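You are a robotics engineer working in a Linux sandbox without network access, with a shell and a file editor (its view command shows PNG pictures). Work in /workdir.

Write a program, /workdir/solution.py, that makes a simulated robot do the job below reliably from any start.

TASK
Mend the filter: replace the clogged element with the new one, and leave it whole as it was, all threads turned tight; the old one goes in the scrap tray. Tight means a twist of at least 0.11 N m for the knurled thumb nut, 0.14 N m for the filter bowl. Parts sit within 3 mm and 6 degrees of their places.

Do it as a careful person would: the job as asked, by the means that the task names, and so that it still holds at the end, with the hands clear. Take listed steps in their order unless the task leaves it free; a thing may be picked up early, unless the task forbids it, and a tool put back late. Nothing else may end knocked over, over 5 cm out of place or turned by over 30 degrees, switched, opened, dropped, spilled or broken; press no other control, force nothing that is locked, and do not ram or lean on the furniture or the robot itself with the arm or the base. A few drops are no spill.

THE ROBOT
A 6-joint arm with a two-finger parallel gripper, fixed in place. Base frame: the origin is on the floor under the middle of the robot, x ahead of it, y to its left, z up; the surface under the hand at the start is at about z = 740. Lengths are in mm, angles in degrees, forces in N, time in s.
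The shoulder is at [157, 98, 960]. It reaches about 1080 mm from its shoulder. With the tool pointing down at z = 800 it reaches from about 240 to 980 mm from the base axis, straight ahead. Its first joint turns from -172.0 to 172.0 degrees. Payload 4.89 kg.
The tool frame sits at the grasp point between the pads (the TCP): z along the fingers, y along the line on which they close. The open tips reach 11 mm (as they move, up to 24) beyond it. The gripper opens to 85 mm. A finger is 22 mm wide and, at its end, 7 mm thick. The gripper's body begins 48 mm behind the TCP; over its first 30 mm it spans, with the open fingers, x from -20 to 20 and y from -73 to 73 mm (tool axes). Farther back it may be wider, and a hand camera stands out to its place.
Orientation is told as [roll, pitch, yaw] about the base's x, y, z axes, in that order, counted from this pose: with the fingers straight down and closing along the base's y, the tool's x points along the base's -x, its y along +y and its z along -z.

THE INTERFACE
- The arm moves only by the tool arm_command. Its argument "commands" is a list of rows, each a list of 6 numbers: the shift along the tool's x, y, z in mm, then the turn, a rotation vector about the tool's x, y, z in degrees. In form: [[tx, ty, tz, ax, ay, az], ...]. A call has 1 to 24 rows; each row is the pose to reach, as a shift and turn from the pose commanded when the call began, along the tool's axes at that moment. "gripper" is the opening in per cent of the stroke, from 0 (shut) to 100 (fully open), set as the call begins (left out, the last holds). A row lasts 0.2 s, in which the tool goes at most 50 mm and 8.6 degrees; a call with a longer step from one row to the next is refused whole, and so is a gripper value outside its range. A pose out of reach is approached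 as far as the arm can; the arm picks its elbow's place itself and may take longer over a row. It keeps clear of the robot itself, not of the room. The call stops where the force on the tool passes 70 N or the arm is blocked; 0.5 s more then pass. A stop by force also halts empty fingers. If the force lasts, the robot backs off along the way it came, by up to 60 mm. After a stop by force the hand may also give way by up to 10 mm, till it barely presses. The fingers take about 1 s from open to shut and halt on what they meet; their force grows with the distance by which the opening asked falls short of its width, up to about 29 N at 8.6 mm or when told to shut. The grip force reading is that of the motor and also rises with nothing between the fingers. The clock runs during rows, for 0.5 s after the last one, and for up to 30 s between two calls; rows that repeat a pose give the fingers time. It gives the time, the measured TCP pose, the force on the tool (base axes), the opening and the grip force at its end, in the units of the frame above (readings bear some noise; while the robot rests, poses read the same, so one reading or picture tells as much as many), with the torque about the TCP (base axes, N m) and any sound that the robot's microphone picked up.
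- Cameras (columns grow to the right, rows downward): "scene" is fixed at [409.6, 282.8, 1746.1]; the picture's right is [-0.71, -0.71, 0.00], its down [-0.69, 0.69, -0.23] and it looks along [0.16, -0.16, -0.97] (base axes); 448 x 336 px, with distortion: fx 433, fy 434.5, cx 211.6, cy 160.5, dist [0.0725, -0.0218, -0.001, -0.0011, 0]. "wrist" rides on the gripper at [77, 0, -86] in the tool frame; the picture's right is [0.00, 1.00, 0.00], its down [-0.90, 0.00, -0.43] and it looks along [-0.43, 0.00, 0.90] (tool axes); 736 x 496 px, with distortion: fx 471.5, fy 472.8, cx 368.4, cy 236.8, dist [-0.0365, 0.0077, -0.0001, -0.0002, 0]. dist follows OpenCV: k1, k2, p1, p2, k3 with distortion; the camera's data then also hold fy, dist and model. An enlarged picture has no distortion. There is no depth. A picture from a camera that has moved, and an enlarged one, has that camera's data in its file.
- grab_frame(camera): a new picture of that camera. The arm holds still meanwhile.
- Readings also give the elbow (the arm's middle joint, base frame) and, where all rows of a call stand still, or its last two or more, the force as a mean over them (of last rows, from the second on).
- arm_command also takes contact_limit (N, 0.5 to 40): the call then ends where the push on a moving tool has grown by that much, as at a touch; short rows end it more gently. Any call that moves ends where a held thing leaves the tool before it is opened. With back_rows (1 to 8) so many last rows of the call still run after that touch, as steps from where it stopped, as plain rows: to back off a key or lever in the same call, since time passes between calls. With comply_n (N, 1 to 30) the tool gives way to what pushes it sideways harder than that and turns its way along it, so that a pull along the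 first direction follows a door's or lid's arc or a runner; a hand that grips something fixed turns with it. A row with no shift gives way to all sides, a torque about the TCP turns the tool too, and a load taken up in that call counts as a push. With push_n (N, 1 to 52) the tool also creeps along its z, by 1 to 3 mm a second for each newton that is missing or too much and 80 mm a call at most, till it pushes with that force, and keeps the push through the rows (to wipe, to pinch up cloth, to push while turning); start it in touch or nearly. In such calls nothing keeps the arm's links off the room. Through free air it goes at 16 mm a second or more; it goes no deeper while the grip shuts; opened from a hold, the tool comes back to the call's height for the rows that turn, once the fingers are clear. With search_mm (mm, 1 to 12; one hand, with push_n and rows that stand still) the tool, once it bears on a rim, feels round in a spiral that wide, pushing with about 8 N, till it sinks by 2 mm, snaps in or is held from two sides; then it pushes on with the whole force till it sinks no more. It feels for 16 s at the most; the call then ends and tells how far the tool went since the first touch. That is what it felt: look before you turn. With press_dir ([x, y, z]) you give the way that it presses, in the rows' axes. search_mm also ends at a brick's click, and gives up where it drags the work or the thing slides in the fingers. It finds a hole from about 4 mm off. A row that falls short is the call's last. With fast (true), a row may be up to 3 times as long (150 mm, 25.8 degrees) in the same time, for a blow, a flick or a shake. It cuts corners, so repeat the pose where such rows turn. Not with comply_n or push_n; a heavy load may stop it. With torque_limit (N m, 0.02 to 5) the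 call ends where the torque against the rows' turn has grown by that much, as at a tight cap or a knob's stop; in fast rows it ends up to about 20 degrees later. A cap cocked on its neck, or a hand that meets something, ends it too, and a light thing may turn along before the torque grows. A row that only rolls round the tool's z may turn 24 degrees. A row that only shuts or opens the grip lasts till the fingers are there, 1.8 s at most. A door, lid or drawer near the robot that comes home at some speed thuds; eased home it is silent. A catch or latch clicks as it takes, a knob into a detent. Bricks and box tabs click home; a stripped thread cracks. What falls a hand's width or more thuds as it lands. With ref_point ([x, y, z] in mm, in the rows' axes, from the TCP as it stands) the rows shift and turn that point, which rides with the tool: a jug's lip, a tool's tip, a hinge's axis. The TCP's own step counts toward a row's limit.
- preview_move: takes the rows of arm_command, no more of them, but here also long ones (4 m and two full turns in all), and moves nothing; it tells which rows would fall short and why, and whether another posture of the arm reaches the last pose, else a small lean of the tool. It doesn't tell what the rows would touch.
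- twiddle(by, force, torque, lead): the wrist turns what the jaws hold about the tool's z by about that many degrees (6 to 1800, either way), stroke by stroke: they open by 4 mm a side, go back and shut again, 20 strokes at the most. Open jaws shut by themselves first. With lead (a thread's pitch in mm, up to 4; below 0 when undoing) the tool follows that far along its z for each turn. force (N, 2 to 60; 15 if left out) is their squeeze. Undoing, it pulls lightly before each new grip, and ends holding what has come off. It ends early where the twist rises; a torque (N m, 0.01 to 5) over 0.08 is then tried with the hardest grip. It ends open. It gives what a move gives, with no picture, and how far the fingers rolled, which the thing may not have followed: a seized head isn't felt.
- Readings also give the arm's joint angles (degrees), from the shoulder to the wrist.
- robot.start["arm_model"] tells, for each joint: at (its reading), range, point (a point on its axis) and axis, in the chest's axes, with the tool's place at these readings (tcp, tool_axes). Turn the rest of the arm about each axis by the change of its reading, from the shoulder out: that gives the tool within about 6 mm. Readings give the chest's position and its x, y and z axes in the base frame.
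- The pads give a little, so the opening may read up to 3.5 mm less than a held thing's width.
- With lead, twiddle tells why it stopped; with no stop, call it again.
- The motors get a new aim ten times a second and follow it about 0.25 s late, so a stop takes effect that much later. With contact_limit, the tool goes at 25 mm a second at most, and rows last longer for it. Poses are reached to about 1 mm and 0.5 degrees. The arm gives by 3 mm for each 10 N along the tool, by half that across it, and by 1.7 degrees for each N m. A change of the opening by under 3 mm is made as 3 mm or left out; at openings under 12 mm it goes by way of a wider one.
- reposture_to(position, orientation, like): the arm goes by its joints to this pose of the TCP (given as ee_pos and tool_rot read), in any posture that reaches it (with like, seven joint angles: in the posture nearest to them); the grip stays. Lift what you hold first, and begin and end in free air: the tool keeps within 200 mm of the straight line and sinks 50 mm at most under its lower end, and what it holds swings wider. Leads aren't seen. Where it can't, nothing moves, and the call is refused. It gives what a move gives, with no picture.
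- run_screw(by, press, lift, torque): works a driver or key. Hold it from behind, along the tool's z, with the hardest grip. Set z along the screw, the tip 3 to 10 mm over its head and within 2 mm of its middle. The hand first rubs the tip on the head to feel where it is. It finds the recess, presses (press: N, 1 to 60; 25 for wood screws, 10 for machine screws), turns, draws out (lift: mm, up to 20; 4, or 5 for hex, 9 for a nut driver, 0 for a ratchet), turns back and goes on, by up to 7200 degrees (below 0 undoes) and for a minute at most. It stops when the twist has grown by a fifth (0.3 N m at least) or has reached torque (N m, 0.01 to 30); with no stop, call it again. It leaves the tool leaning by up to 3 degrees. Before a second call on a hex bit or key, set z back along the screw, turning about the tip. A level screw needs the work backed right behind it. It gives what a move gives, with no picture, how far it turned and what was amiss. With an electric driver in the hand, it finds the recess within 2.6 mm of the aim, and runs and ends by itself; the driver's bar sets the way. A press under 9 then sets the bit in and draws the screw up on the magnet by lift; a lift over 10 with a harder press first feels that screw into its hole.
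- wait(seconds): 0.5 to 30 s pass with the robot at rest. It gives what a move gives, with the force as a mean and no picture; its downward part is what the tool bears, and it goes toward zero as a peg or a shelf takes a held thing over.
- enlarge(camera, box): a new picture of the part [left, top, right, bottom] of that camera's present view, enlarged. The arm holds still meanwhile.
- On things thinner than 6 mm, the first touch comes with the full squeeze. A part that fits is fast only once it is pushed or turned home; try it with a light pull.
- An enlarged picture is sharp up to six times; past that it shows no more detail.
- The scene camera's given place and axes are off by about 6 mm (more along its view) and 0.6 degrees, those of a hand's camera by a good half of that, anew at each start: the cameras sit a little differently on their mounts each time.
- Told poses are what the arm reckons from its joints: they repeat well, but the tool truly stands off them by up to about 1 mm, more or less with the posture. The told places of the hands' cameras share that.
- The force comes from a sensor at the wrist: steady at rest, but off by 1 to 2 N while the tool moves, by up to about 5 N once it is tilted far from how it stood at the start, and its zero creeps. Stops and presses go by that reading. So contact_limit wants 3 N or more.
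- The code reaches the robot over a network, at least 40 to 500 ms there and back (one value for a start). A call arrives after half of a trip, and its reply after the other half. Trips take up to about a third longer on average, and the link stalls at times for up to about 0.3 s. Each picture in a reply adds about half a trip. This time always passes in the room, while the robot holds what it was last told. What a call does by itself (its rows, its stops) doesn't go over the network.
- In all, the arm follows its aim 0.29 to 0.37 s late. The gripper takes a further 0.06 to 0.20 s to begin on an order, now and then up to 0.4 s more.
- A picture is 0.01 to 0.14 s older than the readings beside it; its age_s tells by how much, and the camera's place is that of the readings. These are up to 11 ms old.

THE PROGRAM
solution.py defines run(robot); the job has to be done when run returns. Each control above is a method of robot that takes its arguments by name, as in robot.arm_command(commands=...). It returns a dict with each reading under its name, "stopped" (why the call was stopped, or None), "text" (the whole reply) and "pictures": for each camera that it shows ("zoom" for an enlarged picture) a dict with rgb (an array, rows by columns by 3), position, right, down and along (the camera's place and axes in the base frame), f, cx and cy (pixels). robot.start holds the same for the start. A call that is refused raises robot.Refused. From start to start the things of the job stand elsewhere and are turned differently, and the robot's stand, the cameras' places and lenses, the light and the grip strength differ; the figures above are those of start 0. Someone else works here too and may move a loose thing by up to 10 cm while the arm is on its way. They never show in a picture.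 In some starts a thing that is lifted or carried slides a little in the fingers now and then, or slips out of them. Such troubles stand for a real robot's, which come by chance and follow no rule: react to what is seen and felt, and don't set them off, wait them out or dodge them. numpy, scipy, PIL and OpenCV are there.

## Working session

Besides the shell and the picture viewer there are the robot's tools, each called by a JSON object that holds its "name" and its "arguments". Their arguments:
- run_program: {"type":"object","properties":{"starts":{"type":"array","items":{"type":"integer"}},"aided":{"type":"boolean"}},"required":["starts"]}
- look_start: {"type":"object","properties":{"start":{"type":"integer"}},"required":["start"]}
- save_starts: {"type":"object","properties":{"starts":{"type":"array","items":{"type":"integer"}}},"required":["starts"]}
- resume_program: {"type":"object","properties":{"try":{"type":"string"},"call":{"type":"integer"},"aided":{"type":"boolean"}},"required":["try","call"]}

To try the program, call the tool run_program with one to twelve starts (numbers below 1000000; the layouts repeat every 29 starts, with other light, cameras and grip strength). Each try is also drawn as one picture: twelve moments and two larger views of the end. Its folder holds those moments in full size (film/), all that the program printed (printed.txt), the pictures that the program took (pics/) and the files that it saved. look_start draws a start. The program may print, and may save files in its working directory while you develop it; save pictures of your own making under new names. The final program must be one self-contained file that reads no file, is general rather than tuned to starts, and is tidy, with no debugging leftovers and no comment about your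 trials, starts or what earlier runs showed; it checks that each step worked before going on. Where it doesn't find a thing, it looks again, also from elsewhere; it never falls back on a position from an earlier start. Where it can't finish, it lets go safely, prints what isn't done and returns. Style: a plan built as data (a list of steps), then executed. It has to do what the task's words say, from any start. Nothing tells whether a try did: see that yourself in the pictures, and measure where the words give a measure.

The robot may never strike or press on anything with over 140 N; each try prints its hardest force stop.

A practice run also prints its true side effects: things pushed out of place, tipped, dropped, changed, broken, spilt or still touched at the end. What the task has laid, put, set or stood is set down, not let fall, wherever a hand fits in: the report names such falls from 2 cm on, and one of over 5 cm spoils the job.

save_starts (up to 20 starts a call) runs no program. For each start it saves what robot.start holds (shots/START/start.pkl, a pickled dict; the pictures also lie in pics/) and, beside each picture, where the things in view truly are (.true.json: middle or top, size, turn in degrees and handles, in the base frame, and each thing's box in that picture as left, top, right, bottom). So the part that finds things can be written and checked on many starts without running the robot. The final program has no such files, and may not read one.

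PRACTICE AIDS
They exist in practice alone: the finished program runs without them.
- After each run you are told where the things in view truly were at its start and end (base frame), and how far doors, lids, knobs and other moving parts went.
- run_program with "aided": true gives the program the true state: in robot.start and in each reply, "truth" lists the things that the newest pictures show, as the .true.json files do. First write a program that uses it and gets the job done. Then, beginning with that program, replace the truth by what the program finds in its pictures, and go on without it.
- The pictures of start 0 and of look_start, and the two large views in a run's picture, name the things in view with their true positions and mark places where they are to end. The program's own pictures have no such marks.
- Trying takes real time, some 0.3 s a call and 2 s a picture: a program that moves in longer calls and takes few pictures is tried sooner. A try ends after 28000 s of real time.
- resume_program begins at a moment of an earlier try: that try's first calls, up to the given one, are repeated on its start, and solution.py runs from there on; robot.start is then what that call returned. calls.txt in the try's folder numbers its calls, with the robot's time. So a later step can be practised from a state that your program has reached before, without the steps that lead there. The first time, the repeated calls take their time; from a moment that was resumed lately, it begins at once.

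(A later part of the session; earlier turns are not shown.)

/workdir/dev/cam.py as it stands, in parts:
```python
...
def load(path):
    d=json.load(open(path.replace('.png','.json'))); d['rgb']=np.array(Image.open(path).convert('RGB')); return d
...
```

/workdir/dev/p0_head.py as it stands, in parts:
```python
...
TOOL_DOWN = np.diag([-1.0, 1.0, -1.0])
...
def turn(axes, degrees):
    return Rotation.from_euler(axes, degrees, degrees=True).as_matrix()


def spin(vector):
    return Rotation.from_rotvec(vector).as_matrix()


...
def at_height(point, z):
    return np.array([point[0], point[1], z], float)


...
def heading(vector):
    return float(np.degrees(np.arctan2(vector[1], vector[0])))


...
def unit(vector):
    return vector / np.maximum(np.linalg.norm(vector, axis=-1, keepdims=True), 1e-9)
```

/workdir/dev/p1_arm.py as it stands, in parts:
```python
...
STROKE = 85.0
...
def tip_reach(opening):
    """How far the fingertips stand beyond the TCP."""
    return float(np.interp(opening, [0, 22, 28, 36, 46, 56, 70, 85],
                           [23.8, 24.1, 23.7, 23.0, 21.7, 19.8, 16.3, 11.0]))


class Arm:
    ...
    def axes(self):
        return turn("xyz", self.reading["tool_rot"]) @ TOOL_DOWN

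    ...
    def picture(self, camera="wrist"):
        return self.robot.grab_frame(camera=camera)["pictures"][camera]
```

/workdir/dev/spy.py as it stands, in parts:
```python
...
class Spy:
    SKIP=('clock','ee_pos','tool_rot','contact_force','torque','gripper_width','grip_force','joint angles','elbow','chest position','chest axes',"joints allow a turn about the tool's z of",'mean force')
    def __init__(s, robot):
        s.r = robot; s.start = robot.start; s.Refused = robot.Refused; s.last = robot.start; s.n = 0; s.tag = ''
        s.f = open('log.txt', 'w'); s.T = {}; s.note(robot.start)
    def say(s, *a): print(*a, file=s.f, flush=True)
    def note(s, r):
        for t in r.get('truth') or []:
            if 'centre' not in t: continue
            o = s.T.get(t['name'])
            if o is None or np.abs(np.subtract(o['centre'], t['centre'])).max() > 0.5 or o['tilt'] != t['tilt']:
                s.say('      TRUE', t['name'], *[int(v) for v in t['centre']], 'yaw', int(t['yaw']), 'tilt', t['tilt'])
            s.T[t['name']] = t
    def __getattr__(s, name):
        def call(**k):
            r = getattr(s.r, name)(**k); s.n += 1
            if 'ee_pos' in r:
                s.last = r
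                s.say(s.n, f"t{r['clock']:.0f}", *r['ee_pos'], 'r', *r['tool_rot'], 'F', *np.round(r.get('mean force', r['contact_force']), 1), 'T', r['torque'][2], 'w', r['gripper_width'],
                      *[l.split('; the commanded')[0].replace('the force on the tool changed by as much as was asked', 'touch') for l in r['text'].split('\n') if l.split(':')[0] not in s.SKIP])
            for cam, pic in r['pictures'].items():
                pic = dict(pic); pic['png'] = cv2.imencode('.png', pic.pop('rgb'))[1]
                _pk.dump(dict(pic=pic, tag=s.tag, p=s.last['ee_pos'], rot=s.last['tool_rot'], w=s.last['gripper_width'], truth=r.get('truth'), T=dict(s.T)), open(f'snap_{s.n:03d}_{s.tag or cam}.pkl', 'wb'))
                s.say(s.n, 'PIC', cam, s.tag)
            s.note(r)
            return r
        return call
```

{"name": "run_program", "arguments": {"starts": [1,3,4,7,9,10,13,14,15,17,21,24], "aided": true}}

```text
start 1: the program ran to its end; ended at 38 s after 22 calls; force stops 0; side effects: none; picture: runs/015_start1/film.png
truly, at the start (base frame, mm): filter head middle [707.0, 168.0, 796.0], turned -80.0 degrees; new element middle [733.0, 416.0, 773.0], turned 15.0 degrees; filter bowl middle [707.0, 168.0, 833.0], turned -80.0 degrees; bowl guard middle [707.0, 168.0, 828.0], turned -80.0 degrees; scrap tray top [710.0, -13.0, 744.0], turned -128.0 degrees
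truly, at the end (base frame, mm): filter head middle [707.0, 168.0, 796.0], turned -80.0 degrees; new element middle [733.0, 416.0, 773.0], turned 15.0 degrees; filter bowl middle [707.0, 168.0, 833.0], turned -80.0 degrees; bowl guard middle [707.0, 168.0, 828.0], turned -80.0 degrees; clogged element middle [707.0, 168.0, 815.0], turned -80.0 degrees; scrap tray top [710.0, -13.0, 744.0], turned -128.0 degrees; scrap tray middle [710.0, -13.0, 752.0], turned -128.0 degrees; air filter leaflet middle [995.0, 186.0, 873.0], turned -91.0 degrees

start 3: the program ran to its end; ended at 34 s after 22 calls; force stops 0; side effects: none; picture: runs/015_start3/film.png
truly, at the start (base frame, mm): filter head middle [880.0, 155.0, 796.0], turned -72.0 degrees; new element middle [869.0, 302.0, 754.0], turned 17.0 degrees; filter bowl middle [880.0, 155.0, 833.0], turned -72.0 degrees; bowl guard middle [880.0, 155.0, 828.0], turned -72.0 degrees; scrap tray top [744.0, -21.0, 744.0], turned -91.0 degrees; scrap tray middle [744.0, -21.0, 752.0], turned -91.0 degrees
truly, at the end (base frame, mm): filter head middle [880.0, 155.0, 796.0], turned -72.0 degrees; new element middle [869.0, 302.0, 754.0], turned 17.0 degrees; baffle disc middle [880.0, 155.0, 839.0], turned -72.0 degrees; filter bowl middle [880.0, 155.0, 833.0], turned -72.0 degrees; bowl guard middle [880.0, 155.0, 828.0], turned -72.0 degrees; clogged element middle [880.0, 155.0, 815.0], turned -72.0 degrees; scrap tray top [744.0, -21.0, 744.0], turned -91.0 degrees; scrap tray middle [744.0, -21.0, 752.0], turned -91.0 degrees; air filter leaflet middle [1103.0, 218.0, 873.0], turned -101.0 degrees

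start 4: the program ran to its end; ended at 37 s after 22 calls; force stops 0; side effects: none; picture: runs/015_start4/film.png
truly, at the start (base frame, mm): filter head middle [754.0, 212.0, 796.0], turned -74.0 degrees; new element middle [832.0, 442.0, 773.0], turned 162.0 degrees; filter bowl middle [754.0, 212.0, 833.0], turned -74.0 degrees; bowl guard middle [754.0, 212.0, 828.0], turned -74.0 degrees; clogged element middle [754.0, 212.0, 815.0], turned -74.0 degrees; scrap tray top [777.0, 13.0, 744.0], turned -126.0 degrees; scrap tray middle [777.0, 13.0, 752.0], turned -126.0 degrees
truly, at the end (base frame, mm): filter head middle [754.0, 212.0, 796.0], turned -74.0 degrees; new element middle [832.0, 442.0, 773.0], turned 162.0 degrees; filter bowl middle [754.0, 212.0, 833.0], turned -74.0 degrees; bowl guard middle [754.0, 212.0, 828.0], turned -74.0 degrees; clogged element middle [754.0, 212.0, 815.0], turned -74.0 degrees; scrap tray top [777.0, 13.0, 744.0], turned -126.0 degrees; scrap tray middle [777.0, 13.0, 752.0], turned -126.0 degrees; air filter leaflet middle [1030.0, 169.0, 873.0], turned -99.0 degrees

start 7: the program crashed; ended at 33 s after 18 calls; force stops 0; side effects: none; picture: runs/015_start7/film.png
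truly, at the start (base frame, mm): filter head middle [704.0, 112.0, 796.0], turned -118.0 degrees; new element middle [614.0, 310.0, 773.0], turned 46.0 degrees; filter bowl middle [704.0, 112.0, 833.0], turned -118.0 degrees; bowl guard middle [704.0, 112.0, 828.0], turned -118.0 degrees; scrap tray top [678.0, -65.0, 744.0], turned -84.0 degrees; scrap tray middle [678.0, -65.0, 752.0], turned -84.0 degrees
truly, at the end (base frame, mm): filter head middle [704.0, 112.0, 796.0], turned -118.0 degrees; new element middle [614.0, 310.0, 773.0], turned 46.0 degrees; bowl guard middle [704.0, 112.0, 828.0], turned -118.0 degrees; scrap tray top [678.0, -65.0, 744.0], turned -84.0 degrees; filter service board middle [639.0, 348.0, 747.0], turned -73.0 degrees; air filter leaflet middle [929.0, 128.0, 873.0], turned -98.0 degrees; scrap tray middle [678.0, -65.0, 752.0], turned -84.0 degrees; white mailer left front ear middle [794.0, 237.0, 471.0], turned to -0.0 degrees (shut 90.0, open 0.0)
truly, parts that move: white mailer left front ear turns from 90 (shut) to 0 (open) degrees: -0 at the start, -0 to -0 on the way, -0 at the end
Traceback (most recent call last):
  File "solution.py", line 220, in run
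    a.move(at_height(E, 930)); a.to_height(850, rest=1); snap('element'); a.to_height(950)
                               ~~~~~~~~~~~^^^^^^^^^^^^^
  File "solution.py", line 157, in to_height
    return self.move(at_height(self.aim, z), **options)
           ~~~~~~~~~^^^^^^^^^^^^^^^^^^^^^^^^^^^^^^^^^^^
  File "solution.py", line 152, in move
    stopped = self.send(rows + rows[-1:] * rest * last, **options)
  File "solution.py", line 124, in send
    self.reading = self.robot.arm_command(commands=rows.tolist(), **options)
                   ~~~~~~~~~~~~~~~~~~~~~~^^^^^^^^^^^^^^^^^^^^^^^^^^^^^^^^^^^
  File "solution.py", line 198, in call
    s.note(r)
    ~~~~~~^^^
  File "solution.py", line 185, in note
    s.say('      TRUE', t['name'], *[int(v) for v in t['centre']], 'yaw', int(t['yaw']), 'tilt', t['tilt'])
                                                                              ~^^^^^^^
KeyError: 'yaw'

start 9: the program ran to its end; ended at 36 s after 22 calls; force stops 0; side effects: none; picture: runs/015_start9/film.png
truly, at the start (base frame, mm): filter head middle [664.0, 225.0, 796.0], turned -78.0 degrees; new element middle [665.0, 405.0, 754.0], turned -170.0 degrees; filter bowl middle [664.0, 225.0, 833.0], turned -78.0 degrees; bowl guard middle [664.0, 225.0, 828.0], turned -78.0 degrees; clogged element middle [664.0, 225.0, 815.0], turned -78.0 degrees; scrap tray top [673.0, 47.0, 744.0], turned -75.0 degrees; scrap tray middle [673.0, 47.0, 752.0], turned -75.0 degrees
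truly, at the end (base frame, mm): filter head middle [664.0, 225.0, 796.0], turned -78.0 degrees; new element middle [665.0, 405.0, 754.0], turned -170.0 degrees; filter bowl middle [664.0, 225.0, 833.0], turned -78.0 degrees; bowl guard middle [664.0, 225.0, 828.0], turned -78.0 degrees; clogged element middle [664.0, 225.0, 815.0], turned -78.0 degrees; scrap tray top [673.0, 47.0, 744.0], turned -75.0 degrees; scrap tray middle [673.0, 47.0, 752.0], turned -75.0 degrees; air filter leaflet middle [966.0, 253.0, 873.0], turned -99.0 degrees

start 10: the program ran to its end; ended at 37 s after 22 calls; force stops 0; side effects: none; picture: runs/015_start10/film.png
truly, at the start (base frame, mm): filter head middle [764.0, 271.0, 796.0], turned -113.0 degrees; new element middle [719.0, 577.0, 773.0], turned 86.0 degrees; baffle disc middle [764.0, 271.0, 839.0], turned -113.0 degrees; filter bowl middle [764.0, 271.0, 833.0], turned -113.0 degrees; bowl guard middle [764.0, 271.0, 828.0], turned -113.0 degrees; clogged element middle [764.0, 271.0, 815.0], turned -113.0 degrees; scrap tray top [697.0, 105.0, 744.0], turned -74.0 degrees; scrap tray middle [697.0, 105.0, 752.0], turned -74.0 degrees
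truly, at the end (base frame, mm): filter head middle [764.0, 271.0, 796.0], turned -113.0 degrees; new element middle [719.0, 577.0, 773.0], turned 86.0 degrees; baffle disc middle [764.0, 271.0, 839.0], turned -113.0 degrees; filter bowl middle [764.0, 271.0, 833.0], turned -113.0 degrees; bowl guard middle [764.0, 271.0, 828.0], turned -113.0 degrees; clogged element middle [764.0, 271.0, 815.0], turned -113.0 degrees; scrap tray top [697.0, 105.0, 744.0], turned -74.0 degrees; scrap tray middle [697.0, 105.0, 752.0], turned -74.0 degrees; air filter leaflet middle [1040.0, 266.0, 873.0], turned -80.0 degrees

start 13: the program ran to its end; ended at 38 s after 22 calls; force stops 0; side effects: none; picture: runs/015_start13/film.png
truly, at the start (base frame, mm): filter head middle [760.0, 70.0, 796.0], turned -156.0 degrees; new element middle [769.0, 242.0, 754.0], turned 59.0 degrees; filter bowl middle [760.0, 70.0, 833.0], turned -156.0 degrees; bowl guard middle [760.0, 70.0, 828.0], turned -156.0 degrees; clogged element middle [760.0, 70.0, 815.0], turned -156.0 degrees; scrap tray top [667.0, -82.0, 744.0], turned -101.0 degrees; scrap tray middle [667.0, -82.0, 752.0], turned -101.0 degrees
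truly, at the end (base frame, mm): filter head middle [760.0, 70.0, 796.0], turned -156.0 degrees; new element middle [769.0, 242.0, 754.0], turned 59.0 degrees; baffle disc middle [760.0, 70.0, 839.0], turned -156.0 degrees; filter bowl middle [760.0, 70.0, 833.0], turned -156.0 degrees; bowl guard middle [760.0, 70.0, 828.0], turned -156.0 degrees; clogged element middle [760.0, 70.0, 815.0], turned -156.0 degrees; scrap tray top [667.0, -82.0, 744.0], turned -101.0 degrees; scrap tray middle [667.0, -82.0, 752.0], turned -101.0 degrees; air filter leaflet middle [980.0, 114.0, 873.0], turned -91.0 degrees

start 14: the program ran to its end; ended at 39 s after 22 calls; force stops 0; side effects: none; picture: runs/015_start14/film.png
truly, at the start (base frame, mm): filter head middle [547.0, 214.0, 796.0], turned -102.0 degrees; new element middle [658.0, 360.0, 773.0], turned 148.0 degrees; baffle disc middle [547.0, 214.0, 839.0], turned -102.0 degrees; filter bowl middle [547.0, 214.0, 833.0], turned -102.0 degrees; bowl guard middle [547.0, 214.0, 828.0], turned -102.0 degrees; clogged element middle [547.0, 214.0, 815.0], turned -102.0 degrees; scrap tray top [593.0, 6.0, 744.0], turned -92.0 degrees
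truly, at the end (base frame, mm): filter head middle [547.0, 214.0, 796.0], turned -102.0 degrees; new element middle [658.0, 360.0, 773.0], turned 148.0 degrees; bowl guard middle [547.0, 214.0, 828.0], turned -102.0 degrees; scrap tray top [593.0, 6.0, 744.0], turned -92.0 degrees; scrap tray middle [593.0, 6.0, 752.0], turned -92.0 degrees; air filter leaflet middle [898.0, 165.0, 873.0], turned -81.0 degrees

start 15: the program ran to its end; ended at 35 s after 22 calls; force stops 0; side effects: none; picture: runs/015_start15/film.png
truly, at the start (base frame, mm): filter head middle [698.0, 205.0, 796.0], turned -145.0 degrees; new element middle [737.0, 415.0, 759.0], turned 25.0 degrees; filter bowl middle [698.0, 205.0, 833.0], turned -145.0 degrees; bowl guard middle [698.0, 205.0, 828.0], turned -145.0 degrees; clogged element middle [698.0, 205.0, 815.0], turned -145.0 degrees; scrap tray top [640.0, 45.0, 744.0], turned -90.0 degrees; scrap tray middle [640.0, 45.0, 752.0], turned -90.0 degrees
truly, at the end (base frame, mm): filter head middle [698.0, 205.0, 796.0], turned -145.0 degrees; new element middle [737.0, 415.0, 759.0], turned 25.0 degrees; baffle disc middle [698.0, 205.0, 839.0], turned -145.0 degrees; filter bowl middle [698.0, 205.0, 833.0], turned -145.0 degrees; bowl guard middle [698.0, 205.0, 828.0], turned -145.0 degrees; clogged element middle [698.0, 205.0, 815.0], turned -145.0 degrees; scrap tray top [640.0, 45.0, 744.0], turned -90.0 degrees; scrap tray middle [640.0, 45.0, 752.0], turned -90.0 degrees; air filter leaflet middle [919.0, 351.0, 873.0], turned -90.0 degrees

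start 17: the program ran to its end; ended at 36 s after 22 calls; force stops 0; side effects: none; picture: runs/015_start17/film.png
truly, at the start (base frame, mm): filter head middle [653.0, 126.0, 796.0], turned -83.0 degrees; new element middle [529.0, 338.0, 754.0], turned 73.0 degrees; knurled thumb nut middle [653.0, 126.0, 851.0], turned -83.0 degrees; filter bowl middle [653.0, 126.0, 833.0], turned -83.0 degrees; bowl guard middle [653.0, 126.0, 828.0], turned -83.0 degrees; clogged element middle [653.0, 126.0, 815.0], turned -83.0 degrees; scrap tray top [707.0, -77.0, 744.0], turned -102.0 degrees; filter service board middle [662.0, 375.0, 747.0], turned -107.0 degrees
truly, at the end (base frame, mm): filter head middle [653.0, 126.0, 796.0], turned -83.0 degrees; new element middle [529.0, 338.0, 754.0], turned 73.0 degrees; filter bowl middle [653.0, 126.0, 833.0], turned -83.0 degrees; bowl guard middle [653.0, 126.0, 828.0], turned -83.0 degrees; clogged element middle [653.0, 126.0, 815.0], turned -83.0 degrees; scrap tray top [707.0, -77.0, 744.0], turned -102.0 degrees; scrap tray middle [707.0, -77.0, 752.0], turned -102.0 degrees; air filter leaflet middle [952.0, 120.0, 873.0], turned -102.0 degrees

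start 21: the program ran to its end; ended at 38 s after 22 calls; force stops 0; side effects: none; picture: runs/015_start21/film.png
truly, at the start (base frame, mm): filter head middle [689.0, 236.0, 796.0], turned -87.0 degrees; new element middle [627.0, 518.0, 754.0], turned 64.0 degrees; filter bowl middle [689.0, 236.0, 833.0], turned -87.0 degrees; bowl guard middle [689.0, 236.0, 828.0], turned -87.0 degrees; scrap tray top [697.0, 69.0, 744.0], turned -82.0 degrees
truly, at the end (base frame, mm): filter head middle [689.0, 236.0, 796.0], turned -87.0 degrees; new element middle [627.0, 518.0, 754.0], turned 64.0 degrees; filter bowl middle [689.0, 236.0, 833.0], turned -87.0 degrees; bowl guard middle [689.0, 236.0, 828.0], turned -87.0 degrees; clogged element middle [689.0, 236.0, 815.0], turned -87.0 degrees; scrap tray top [697.0, 69.0, 744.0], turned -82.0 degrees; scrap tray middle [697.0, 69.0, 752.0], turned -82.0 degrees; air filter leaflet middle [1011.0, 239.0, 873.0], turned -104.0 degrees; filter service board middle [725.0, 467.0, 747.0], turned -120.0 degrees

start 24: the program ran to its end; ended at 31 s after 22 calls; force stops 0; side effects: none; picture: runs/015_start24/film.png
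truly, at the start (base frame, mm): filter head middle [812.0, 264.0, 796.0], turned -106.0 degrees; new element middle [646.0, 403.0, 754.0], turned 87.0 degrees; filter bowl middle [812.0, 264.0, 833.0], turned -106.0 degrees; bowl guard middle [812.0, 264.0, 828.0], turned -106.0 degrees; clogged element middle [812.0, 264.0, 815.0], turned -106.0 degrees; scrap tray top [713.0, 100.0, 744.0], turned -91.0 degrees; scrap tray middle [713.0, 100.0, 752.0], turned -91.0 degrees
truly, at the end (base frame, mm): filter head middle [812.0, 264.0, 796.0], turned -106.0 degrees; new element middle [646.0, 403.0, 754.0], turned 87.0 degrees; baffle disc middle [812.0, 264.0, 839.0], turned -106.0 degrees; filter bowl middle [812.0, 264.0, 833.0], turned -106.0 degrees; bowl guard middle [812.0, 264.0, 828.0], turned -106.0 degrees; clogged element middle [812.0, 264.0, 815.0], turned -106.0 degrees; scrap tray top [713.0, 100.0, 744.0], turned -91.0 degrees; scrap tray middle [713.0, 100.0, 752.0], turned -91.0 degrees; air filter leaflet middle [1051.0, 326.0, 873.0], turned -99.0 degrees; filter service board middle [778.0, 489.0, 747.0], turned -95.0 degrees
```

```bash
cd /workdir; rm -rf runs/013_start3; cat > dev/data.py <<'E'
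import pickle, glob, cv2, numpy as np
from PIL import Image
def snap(path):
    d = pickle.load(open(path, 'rb')); d['pic']['rgb'] = cv2.imdecode(d['pic']['png'], 1); d['path'] = path; return d
def sheet(ims, cols, out='/workdir/pics/m.png', width=1600):
    h = max(i.shape[0] for i in ims); w = max(i.shape[1] for i in ims)
    W = np.zeros((h * ((len(ims) + cols - 1) // cols), w * cols, 3), np.uint8)
    for k, i in enumerate(ims): W[(k // cols) * h:(k // cols) * h + i.shape[0], (k % cols) * w:(k % cols) * w + i.shape[1]] = i
    if W.shape[1] > width: W = cv2.resize(W, None, fx=width / W.shape[1], fy=width / W.shape[1], interpolation=cv2.INTER_AREA)
    Image.fromarray(W).save(out)
E
cd dev; python3 -c "
from data import *
ims=[]
for r in sorted(glob.glob('../runs/015*')):
    f=sorted(glob.glob(r+'/snap*'))
    ims+=[snap(x)['pic']['rgb'] for x in (f[1],f[-2])]
sheet(ims,4)"
```

```text
(no output)
```

View /workdir/pics/m.png

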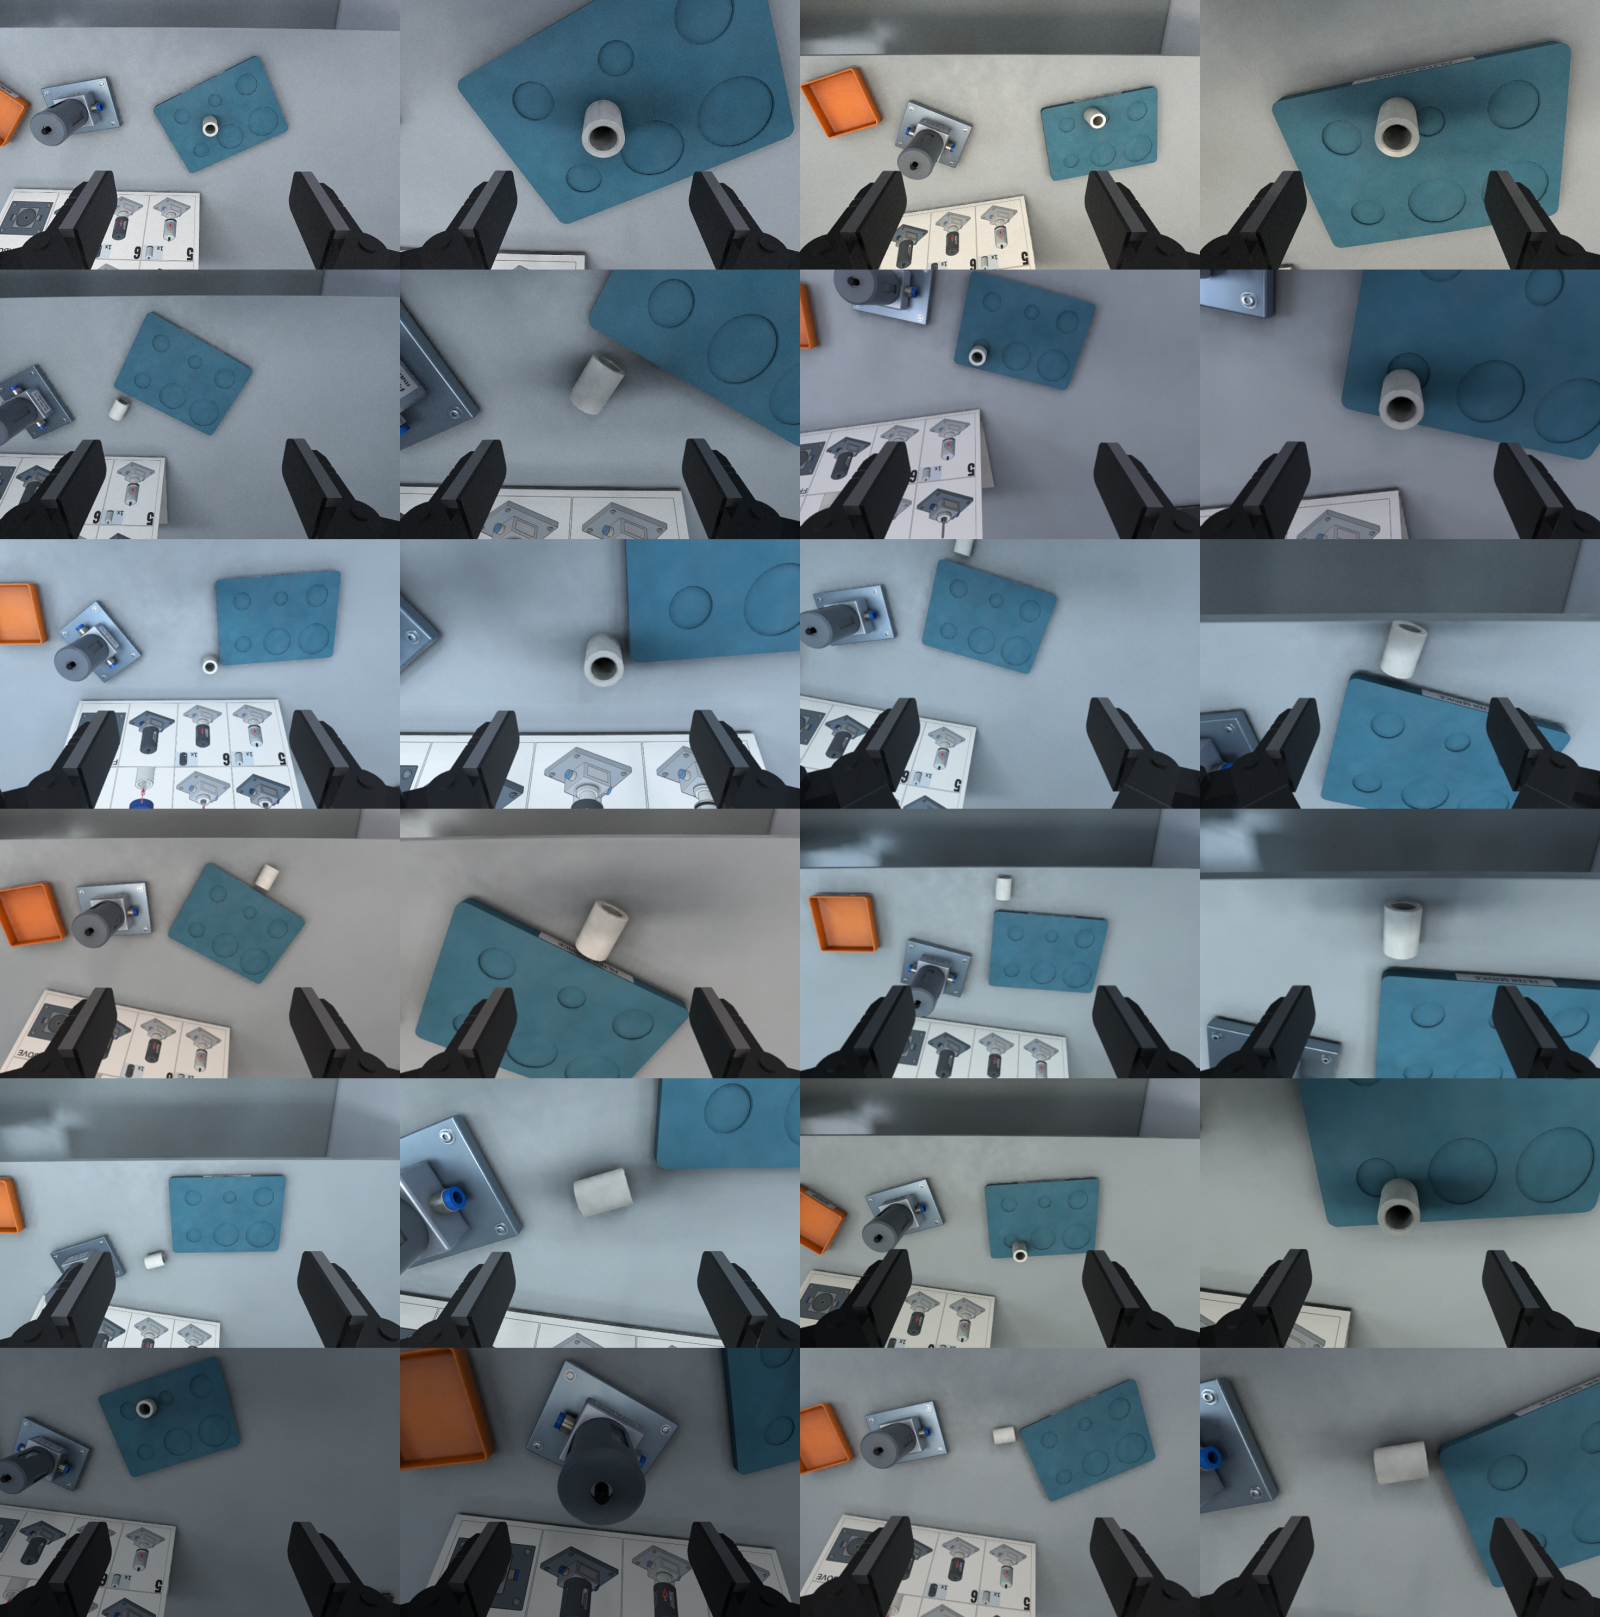

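```bash
cd /workdir && sed -i "s/            if 'centre' not in t: continue/            if 'centre' not in t or 'yaw' not in t or 'mailer' in t['name']: continue/" dev/spy.py && cat > dev/p2_shapes.py <<'E'

# ---------------------------------------------------------------- the things

@dataclass
class Pose:
    origin: np.ndarray
    axes: np.ndarray = field(default_factory=lambda: np.eye(3))

    def __call__(self, points):
        return self.origin + np.asarray(points, float) @ self.axes.T

    def local(self, points):
        return (np.asarray(points, float) - self.origin) @ self.axes

    @property
    def axis(self):
        return self.axes[:, 2]

    @property
    def tilt(self):
        return float(np.degrees(np.arccos(np.clip(self.axes[2, 2], -1, 1))))


def circle(radius, z, centre=(0.0, 0.0)):
    angle = np.linspace(0, 2 * np.pi, int(20 + 1.6 * radius), endpoint=False)
    cos, sin = np.cos(angle), np.sin(angle)
    return (np.stack([centre[0] + radius * cos, centre[1] + radius * sin, 0 * angle + z], 1),
            np.stack([-sin, cos, 0 * angle], 1))


def line(a, b, spacing):
    a, b = np.array(a, float), np.array(b, float)
    count = max(3, int(np.linalg.norm(b - a) / spacing))
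    return a + np.outer((np.arange(count) + 0.5) / count, b - a), np.tile(unit(b - a), (count, 1))


@dataclass
class Tube:
    """A cylinder on the z axis; each end may have a round hole."""
    radius: float
    low: float
    high: float
    holes: tuple = (0.0, 0.0)
    clear: bool = False

    def edges(self, eye):
        curves = [circle(self.radius, self.low), circle(self.radius, self.high)]
        for hole, z, side in zip(self.holes, (self.low, self.high), (-1, 1)):
            if hole and side * (eye[2] - z) > 0.15 * np.hypot(eye[0], eye[1]):
                curves.append(circle(hole, z))
        away = np.hypot(eye[0], eye[1])
        if away > 1.2 * self.radius:
            for side in (-1, 1):
                angle = np.arctan2(eye[1], eye[0]) + side * np.arccos(self.radius / away)
                x, y = self.radius * np.cos(angle), self.radius * np.sin(angle)
                curves.append(line((x, y, self.low), (x, y, self.high), 3.0))
        return curves

    def distance(self, points):
        """Roughly how far points lie outside; below zero inside."""
        return np.maximum(np.hypot(points[..., 0], points[..., 1]) - self.radius,
                          np.maximum(self.low - points[..., 2], points[..., 2] - self.high))


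@dataclass
class Block:
    """A box about the z axis, with rounded corners and round marks (x, y, radius) on top."""
    length: float
    width: float
    low: float
    high: float
    corner: float = 3.0
    marks: tuple = ()
    clear: bool = False

    def edges(self, eye):
        x, y, c = self.length / 2, self.width / 2, self.corner
        curves = [circle(radius, self.high, centre) for *centre, radius in self.marks]
        for z, side in itertools.product((self.low, self.high), (-1, 1)):
            curves += [line((c - x, side * y, z), (x - c, side * y, z), 3.0),
                       line((side * x, c - y, z), (side * x, y - c, z), 3.0)]
        return curves

    def distance(self, points):
        beside = np.abs(points[..., :2]) - [self.length / 2, self.width / 2]
        return np.maximum(beside.max(-1), np.maximum(self.low - points[..., 2], points[..., 2] - self.high))


SIGHT_STEPS = np.array([1.0, 2.5, 5, 9, 14, 20, 28, 38, 50, 64, 80, 100, 125])


def visible_edges(shape, eye, screens=()):
    """Points and tangents of a shape's edges that can be seen from `eye`, all in its own frame."""
    curves = [curve for solid in shape for curve in solid.edges(eye)]
    points, tangents = (np.vstack(column) for column in zip(*curves))
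    sight = points[:, None] + SIGHT_STEPS[:, None] * unit(eye - points)[:, None]
    seen = np.ones(len(points), bool)
    for solid in (*shape, *screens):
        if not solid.clear:
            seen &= solid.distance(sight).min(1) > -0.1
    return points[seen], tangents[seen]

E
cat > dev/p3_vision.py <<'E'

# ---------------------------------------------------------------- seeing

def gripper_blocks(opening):
    """The hand as boxes in the tool frame: (lowest corner, highest corner)."""
    tip, half = tip_reach(opening), opening / 2
    blocks = []
    for side in (-1, 1):
        for x, inner, outer, back, front in ((11, half, half + 8, tip - 19, tip),
                                             (11, half, half + 15, tip - 38, tip - 19),
                                             (18, half, half + 27, tip - 52, tip - 38),
                                             (20, 0, min(half + 42, 73), -48, tip - 52)):
            ys = sorted((side * inner, side * outer))
            blocks.append(((-x, ys[0], min(back, front)), (x, ys[1], max(back, front))))
    return blocks


class View:
    """A picture with its camera; `mount` corrects how the camera sits (3 shifts, 3 turns)."""

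    def __init__(self, picture, mount=np.zeros(6), hand=None, opening=STROKE):
        self.told = Pose(np.array(picture["position"], float),
                         np.array([picture["right"], picture["down"], picture["along"]], float).T)
        self.set_mount(mount)
        self.focus = np.array([picture["f"], picture.get("fy", picture["f"])])
        self.centre = np.array([picture["cx"], picture["cy"]])
        self.lens = np.array(picture.get("dist", np.zeros(5)), float)
        self.rgb = cv2.GaussianBlur(picture["rgb"].astype(np.float32), (0, 0), 0.9)
        self.tone = np.sqrt(self.rgb + 8.0)
        dx, dy = (cv2.Sobel(self.tone, cv2.CV_32F, *order, scale=0.125) for order in ((1, 0), (0, 1)))
        self.tensor = np.dstack([(dx * dx).sum(2), (dx * dy).sum(2), (dy * dy).sum(2)])
        self.noise = max(float(np.median(self.tensor[..., 0] + self.tensor[..., 2])), 4e-4)
        self.free = np.ones(self.rgb.shape[:2], np.uint8)
        if hand is not None:
            for low, high in gripper_blocks(opening):
                self.hide(hand(list(itertools.product(*zip(low, high)))))

    def set_mount(self, mount):
        self.camera = Pose(self.told(mount[:3]), self.told.axes @ spin(mount[3:]))

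    def hide(self, corners):
        hull = cv2.convexHull(self.pixels(corners).round().astype(np.int32))
        cv2.fillConvexPoly(self.free, hull, 0)
        cv2.polylines(self.free, [hull], True, 0, 9)

    def pixels(self, points):
        local = self.camera.local(points)
        flat = np.clip(local[..., :2] / np.maximum(local[..., 2:], 1.0), -1.5, 1.5)
        x, y = flat[..., 0], flat[..., 1]
        k1, k2, p1, p2, k3 = self.lens
        r = x * x + y * y
        scale = 1 + r * (k1 + r * (k2 + r * k3))
        bent = np.stack([x * scale + 2 * p1 * x * y + p2 * (r + 2 * x * x),
                         y * scale + p1 * (r + 2 * y * y) + 2 * p2 * x * y], -1)
        return bent * self.focus + self.centre

    def along_sight(self, point, z):
        """Where the line of sight through a point meets the height z."""
        ray = point - self.camera.origin
        return self.camera.origin + ray * (z - self.camera.origin[2]) / ray[2]

    def scale_at(self, point):
        """Pixels per mm."""
        return self.focus[0] / max(self.camera.local(point)[2], 1.0)

    @staticmethod
    def sample(image, pixels):
        grid = pixels.astype(np.float32).reshape(-1, pixels.shape[-2], 2)
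        found = cv2.remap(image, grid, None, cv2.INTER_LINEAR, borderMode=cv2.BORDER_CONSTANT)
        return found.reshape(pixels.shape[:-1] + image.shape[2:])

    def shows(self, points):
        pixels = self.pixels(points)
        inside = ((pixels > 3) & (pixels < np.array(self.free.shape[::-1]) - 4)).all(-1)
        return inside & (self.sample(self.free, pixels) > 0)

    def outline(self, shape, pose, screens=()):
        """Visible edge points, their pixels and normals there, and the share that is in the picture."""
        points, tangents = visible_edges(shape, pose.local(self.camera.origin), screens)
        points, tangents = pose(points), tangents @ pose.axes.T
        shown = self.shows(points)
        points, tangents = points[shown], tangents[shown]
        pixels = self.pixels(points)
        normals = unit(self.pixels(points + 0.1 * tangents) - pixels)[:, ::-1] * [1, -1]
        return points, pixels, normals, float(shown.mean())

    def edge_support(self, pixels, normals, tensor=None):
        """From 0 to 1: how clearly an edge runs through each pixel across its normal."""
        xx, xy, yy = np.moveaxis(self.sample(self.tensor if tensor is None else tensor, pixels), -1, 0)
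        nx, ny = normals.T
        across = nx * nx * xx + 2 * nx * ny * xy + ny * ny * yy
        return (across / (xx + yy + 4 * self.noise)).clip(0, 1) ** 2

    def nearest_edges(self, pixels, normals, reach):
        """Offset along each normal to the likeliest edge within reach, and its weight."""
        steps = np.arange(-reach - 1.0, reach + 1.01, 0.5)
        tones = self.sample(self.tone, pixels[:, None] + steps[:, None] * normals[:, None])
        energy = ((tones[:, 2:] - tones[:, :-2]) ** 2).sum(2)
        steps = steps[1:-1]
        peaks = (energy[:, 1:-1] >= energy[:, :-2]) & (energy[:, 1:-1] > energy[:, 2:])
        merit = peaks * energy[:, 1:-1] ** 0.25 * np.exp(-0.7 * (steps[1:-1] / reach) ** 2)
        best = merit.argmax(1) + 1
        before, peak, after = (np.sqrt(energy[np.arange(len(best)), best + k]) for k in (-1, 0, 1))
        nudge = 0.25 * (before - after) / np.minimum(before - 2 * peak + after, -1e-9)
        weight = peaks.any(1) * peak ** 2 / (peak ** 2 + 8 * self.noise)
        return steps[best] + nudge.clip(-0.5, 0.5), weight

    def match(self, shape, pose, screens=()):
        """From 0 to 1: how well the shape's edges show in the picture."""
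        _, pixels, normals, share = self.outline(shape, pose, screens)
        if share < 0.4:
            return 0.0
        return float(self.edge_support(pixels, normals).mean()) * min(1.0, share / 0.7)

    def plan(self, centre, half, spacing):
        """A level grid of points about `centre`."""
        steps = np.arange(-half, half + spacing / 2, spacing)
        return centre + np.stack(np.broadcast_arrays(steps[:, None], steps, 0.0), -1)


def fit(shape, start, views, spread, reaches=(7, 4, 2.5, 2), screens=(), mount=None):
    """Move a shape till its edges lie on those of the pictures.

    `spread` tells how far it may be from `start`: mm along and degrees about the base axes.
    If `mount` is given, the camera's mounting is fitted too, in place.
    """
    spread = np.r_[spread[:3], np.radians(spread[3:]), MOUNT_SPREAD * (mount is not None)]
    stiffness = np.diag(1 / np.maximum(spread, 1e-6) ** 2)
    pose = start
    for reach in reaches:
        rows, gaps, weights = [], [], []
        for view in views:
            points, pixels, normals, _ = view.outline(shape, pose, screens)
            if len(points) < 8:
                continue
            gap, weight = view.nearest_edges(pixels, normals, reach)
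            pull = np.stack([((view.pixels(points + 0.1 * axis) - pixels) * normals).sum(1) * 10
                             for axis in np.eye(3)], 1)
            seen_from = view.camera.axes
            rows.append(np.hstack([pull, np.cross(points - pose.origin, pull), -pull @ seen_from,
                                   -np.cross(points - view.camera.origin, pull) @ seen_from]))
            gaps.append(gap)
            weights.append(weight)
        if not rows:
            break
        rows, gaps, weights = np.vstack(rows), np.concatenate(gaps), np.concatenate(weights)
        moved = np.r_[pose.origin - start.origin, Rotation.from_matrix(pose.axes @ start.axes.T).as_rotvec(),
                      np.zeros(6) if mount is None else mount]
        change = np.zeros(12)
        for tolerance in (reach, reach / 2, reach / 3, reach / 4):
            trusted = rows.T * (0.5 * weights / (1 + ((gaps - rows @ change) / tolerance) ** 2) ** 2)
            change = np.linalg.solve(trusted @ rows + stiffness, trusted @ gaps - stiffness @ moved)
        pose = Pose(pose.origin + change[:3], spin(change[3:6]) @ pose.axes)
        if mount is not None:
            mount += change[6:]
            for view in views:
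                view.set_mount(mount)
    return pose


MOUNT_SPREAD = np.array([3.0, 3.0, 3.0, 0.006, 0.006, 0.006])

E
cat > dev/tv.py <<'E'
import sys, glob, pickle
src=''.join(open(f'/workdir/dev/{n}').read() for n in sorted(__import__('os').listdir('/workdir/dev')) if n.startswith('p') and n[1].isdigit())
exec(src)
from data import snap, sheet
def view_of(d, mount=np.zeros(6)):
    hand=Pose(np.array(d['p'],float), turn('xyz', d['rot'])@TOOL_DOWN)
    v=View(d['pic'], mount, hand, d['w']); v.d=d; v.hand=hand; return v
def draw(v, items, crop=None, zoom=2, mask=False):
    im=v.d['pic']['rgb'].astype(np.float32); im=(im*min(2.0,200/np.percentile(im,98))).clip(0,255).astype(np.uint8)
    if mask: im[v.free==0,0]=120
    im=cv2.resize(im,None,fx=zoom,fy=zoom,interpolation=cv2.INTER_CUBIC)
    allp=[]
    for it in items:
        _,px,_,_=v.outline(*it); allp.append(px)
        for p in (px+.5)*zoom-.5: cv2.circle(im,(int(round(p[0])),int(round(p[1]))),0 if zoom<2 else 1,(255,0,0),-1)
    if crop:
        c=((np.vstack(allp).min(0)+np.vstack(allp).max(0))/2*zoom).astype(int) if len(np.vstack(allp)) else np.array([368,248])*zoom
        im=cv2.getRectSubPix(im,(crop,crop),(float(c[0]),float(c[1])))
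    return im
E
cd dev && cat > t1.py <<'E'
from tv import *
HEAD=(Block(130,100,0,10,3,((55,40,5),(-55,40,5),(55,-40,5),(-55,-40,5))),Block(60,58,10,46,4))
G=(Tube(28,46,130,(0,7)),)
ims=[]
for r in sorted(glob.glob('../runs/01[45]*')):
    ds=[snap(f) for f in sorted(glob.glob(r+'/snap*filter*'))]
    t=ds[0]['T']['filter head']; vs=[view_of(d) for d in ds]
    p0=Pose(at_height(t['centre'],740),turn('z',t['yaw'])); m=np.zeros(6)
    p=fit(HEAD+G,p0,vs,[5,5,0,0,0,5],(14,10,7,4,2.5,2,2),mount=m)
    print(r[-8:],np.round(p.origin-p0.origin,2),round(heading(p.axes[:,0])-t['yaw'],1),np.round(m[:3],1),np.round(np.degrees(m[3:]),2),[round(v.match(HEAD+G,p),2) for v in vs], round(vs[0].noise,5))
    if len(ims)<4: ims+=[draw(v,[(HEAD+G,p)],800,2,True) for v in vs[1::2]]
sheet(ims,2)
E
python3 t1.py
```

```text
4_start0 [ 0.11 -0.85 -0.  ] -0.6 [ 0.4  0.5 -8.7] [ 0.18  0.25 -0.12] [0.74, 0.81, 0.78, 0.77] 0.0035
5_start1 [-0.61 -0.11 -0.  ] 0.1 [-1.   2.9 -6.3] [ 0.52 -0.13 -0.27] [0.77, 0.79, 0.77, 0.74] 0.00564
_start10 [-0.13 -0.   -0.  ] -0.2 [ 1.9  3.6 -0.6] [ 0.71  0.16 -0.1 ] [0.8, 0.82, 0.81, 0.78] 0.00553
_start13 [-0.44  0.3  -0.  ] 0.4 [ 2.4  4.5 -3.4] [0.79 0.34 0.08] [0.79, 0.81, 0.8, 0.81] 0.00552
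_start14 [ 0.72 -0.17  0.  ] -0.1 [-0.6  3.7  1.6] [ 0.71 -0.1  -0.05] [0.83, 0.83, 0.79, 0.82] 0.00185
_start15 [ 0.29  0.83 -0.  ] 0.2 [-1.2  2.7 -7.6] [ 0.62 -0.23  0.31] [0.84, 0.83, 0.81, 0.84] 0.00187
_start17 [-0.23  0.39 -0.  ] -0.2 [ -1.3   8.2 -10.6] [0.25 0.07 0.01] [0.77, 0.82, 0.8, 0.78] 0.00273
_start21 [ 0.71  0.21 -0.  ] 0.7 [-1.  -0.7 -5.5] [ 0.55 -0.1  -0.12] [0.83, 0.86, 0.82, 0.78] 0.00137
_start24 [-0.01 -0.23 -0.  ] -0.5 [-2.   1.3 -2.8] [0.75 0.08 0.08] [0.81, 0.83, 0.81, 0.81] 0.00144
5_start3 [-0.26 -0.34 -0.  ] 1.0 [-2.8  3.   0.7] [ 0.52 -0.02 -0.06] [0.81, 0.86, 0.86, 0.81] 0.00141
5_start4 [ 0.6   0.57 -0.  ] 0.2 [ 1.4  2.8 -7.7] [ 0.64  0.09 -0.14] [0.84, 0.82, 0.82, 0.82] 0.00159
5_start7 [-0.38  1.74 -0.  ] -0.6 [-0.4  2.5 -3.2] [0.75 0.28 0.22] [0.8, 0.81, 0.76, 0.8] 0.00227
5_start9 [ 0.52 -0.46 -0.  ] -0.2 [-0.4  4.9 -3.7] [ 0.82 -0.19 -0.24] [0.81, 0.82, 0.8, 0.78] 0.00249
```

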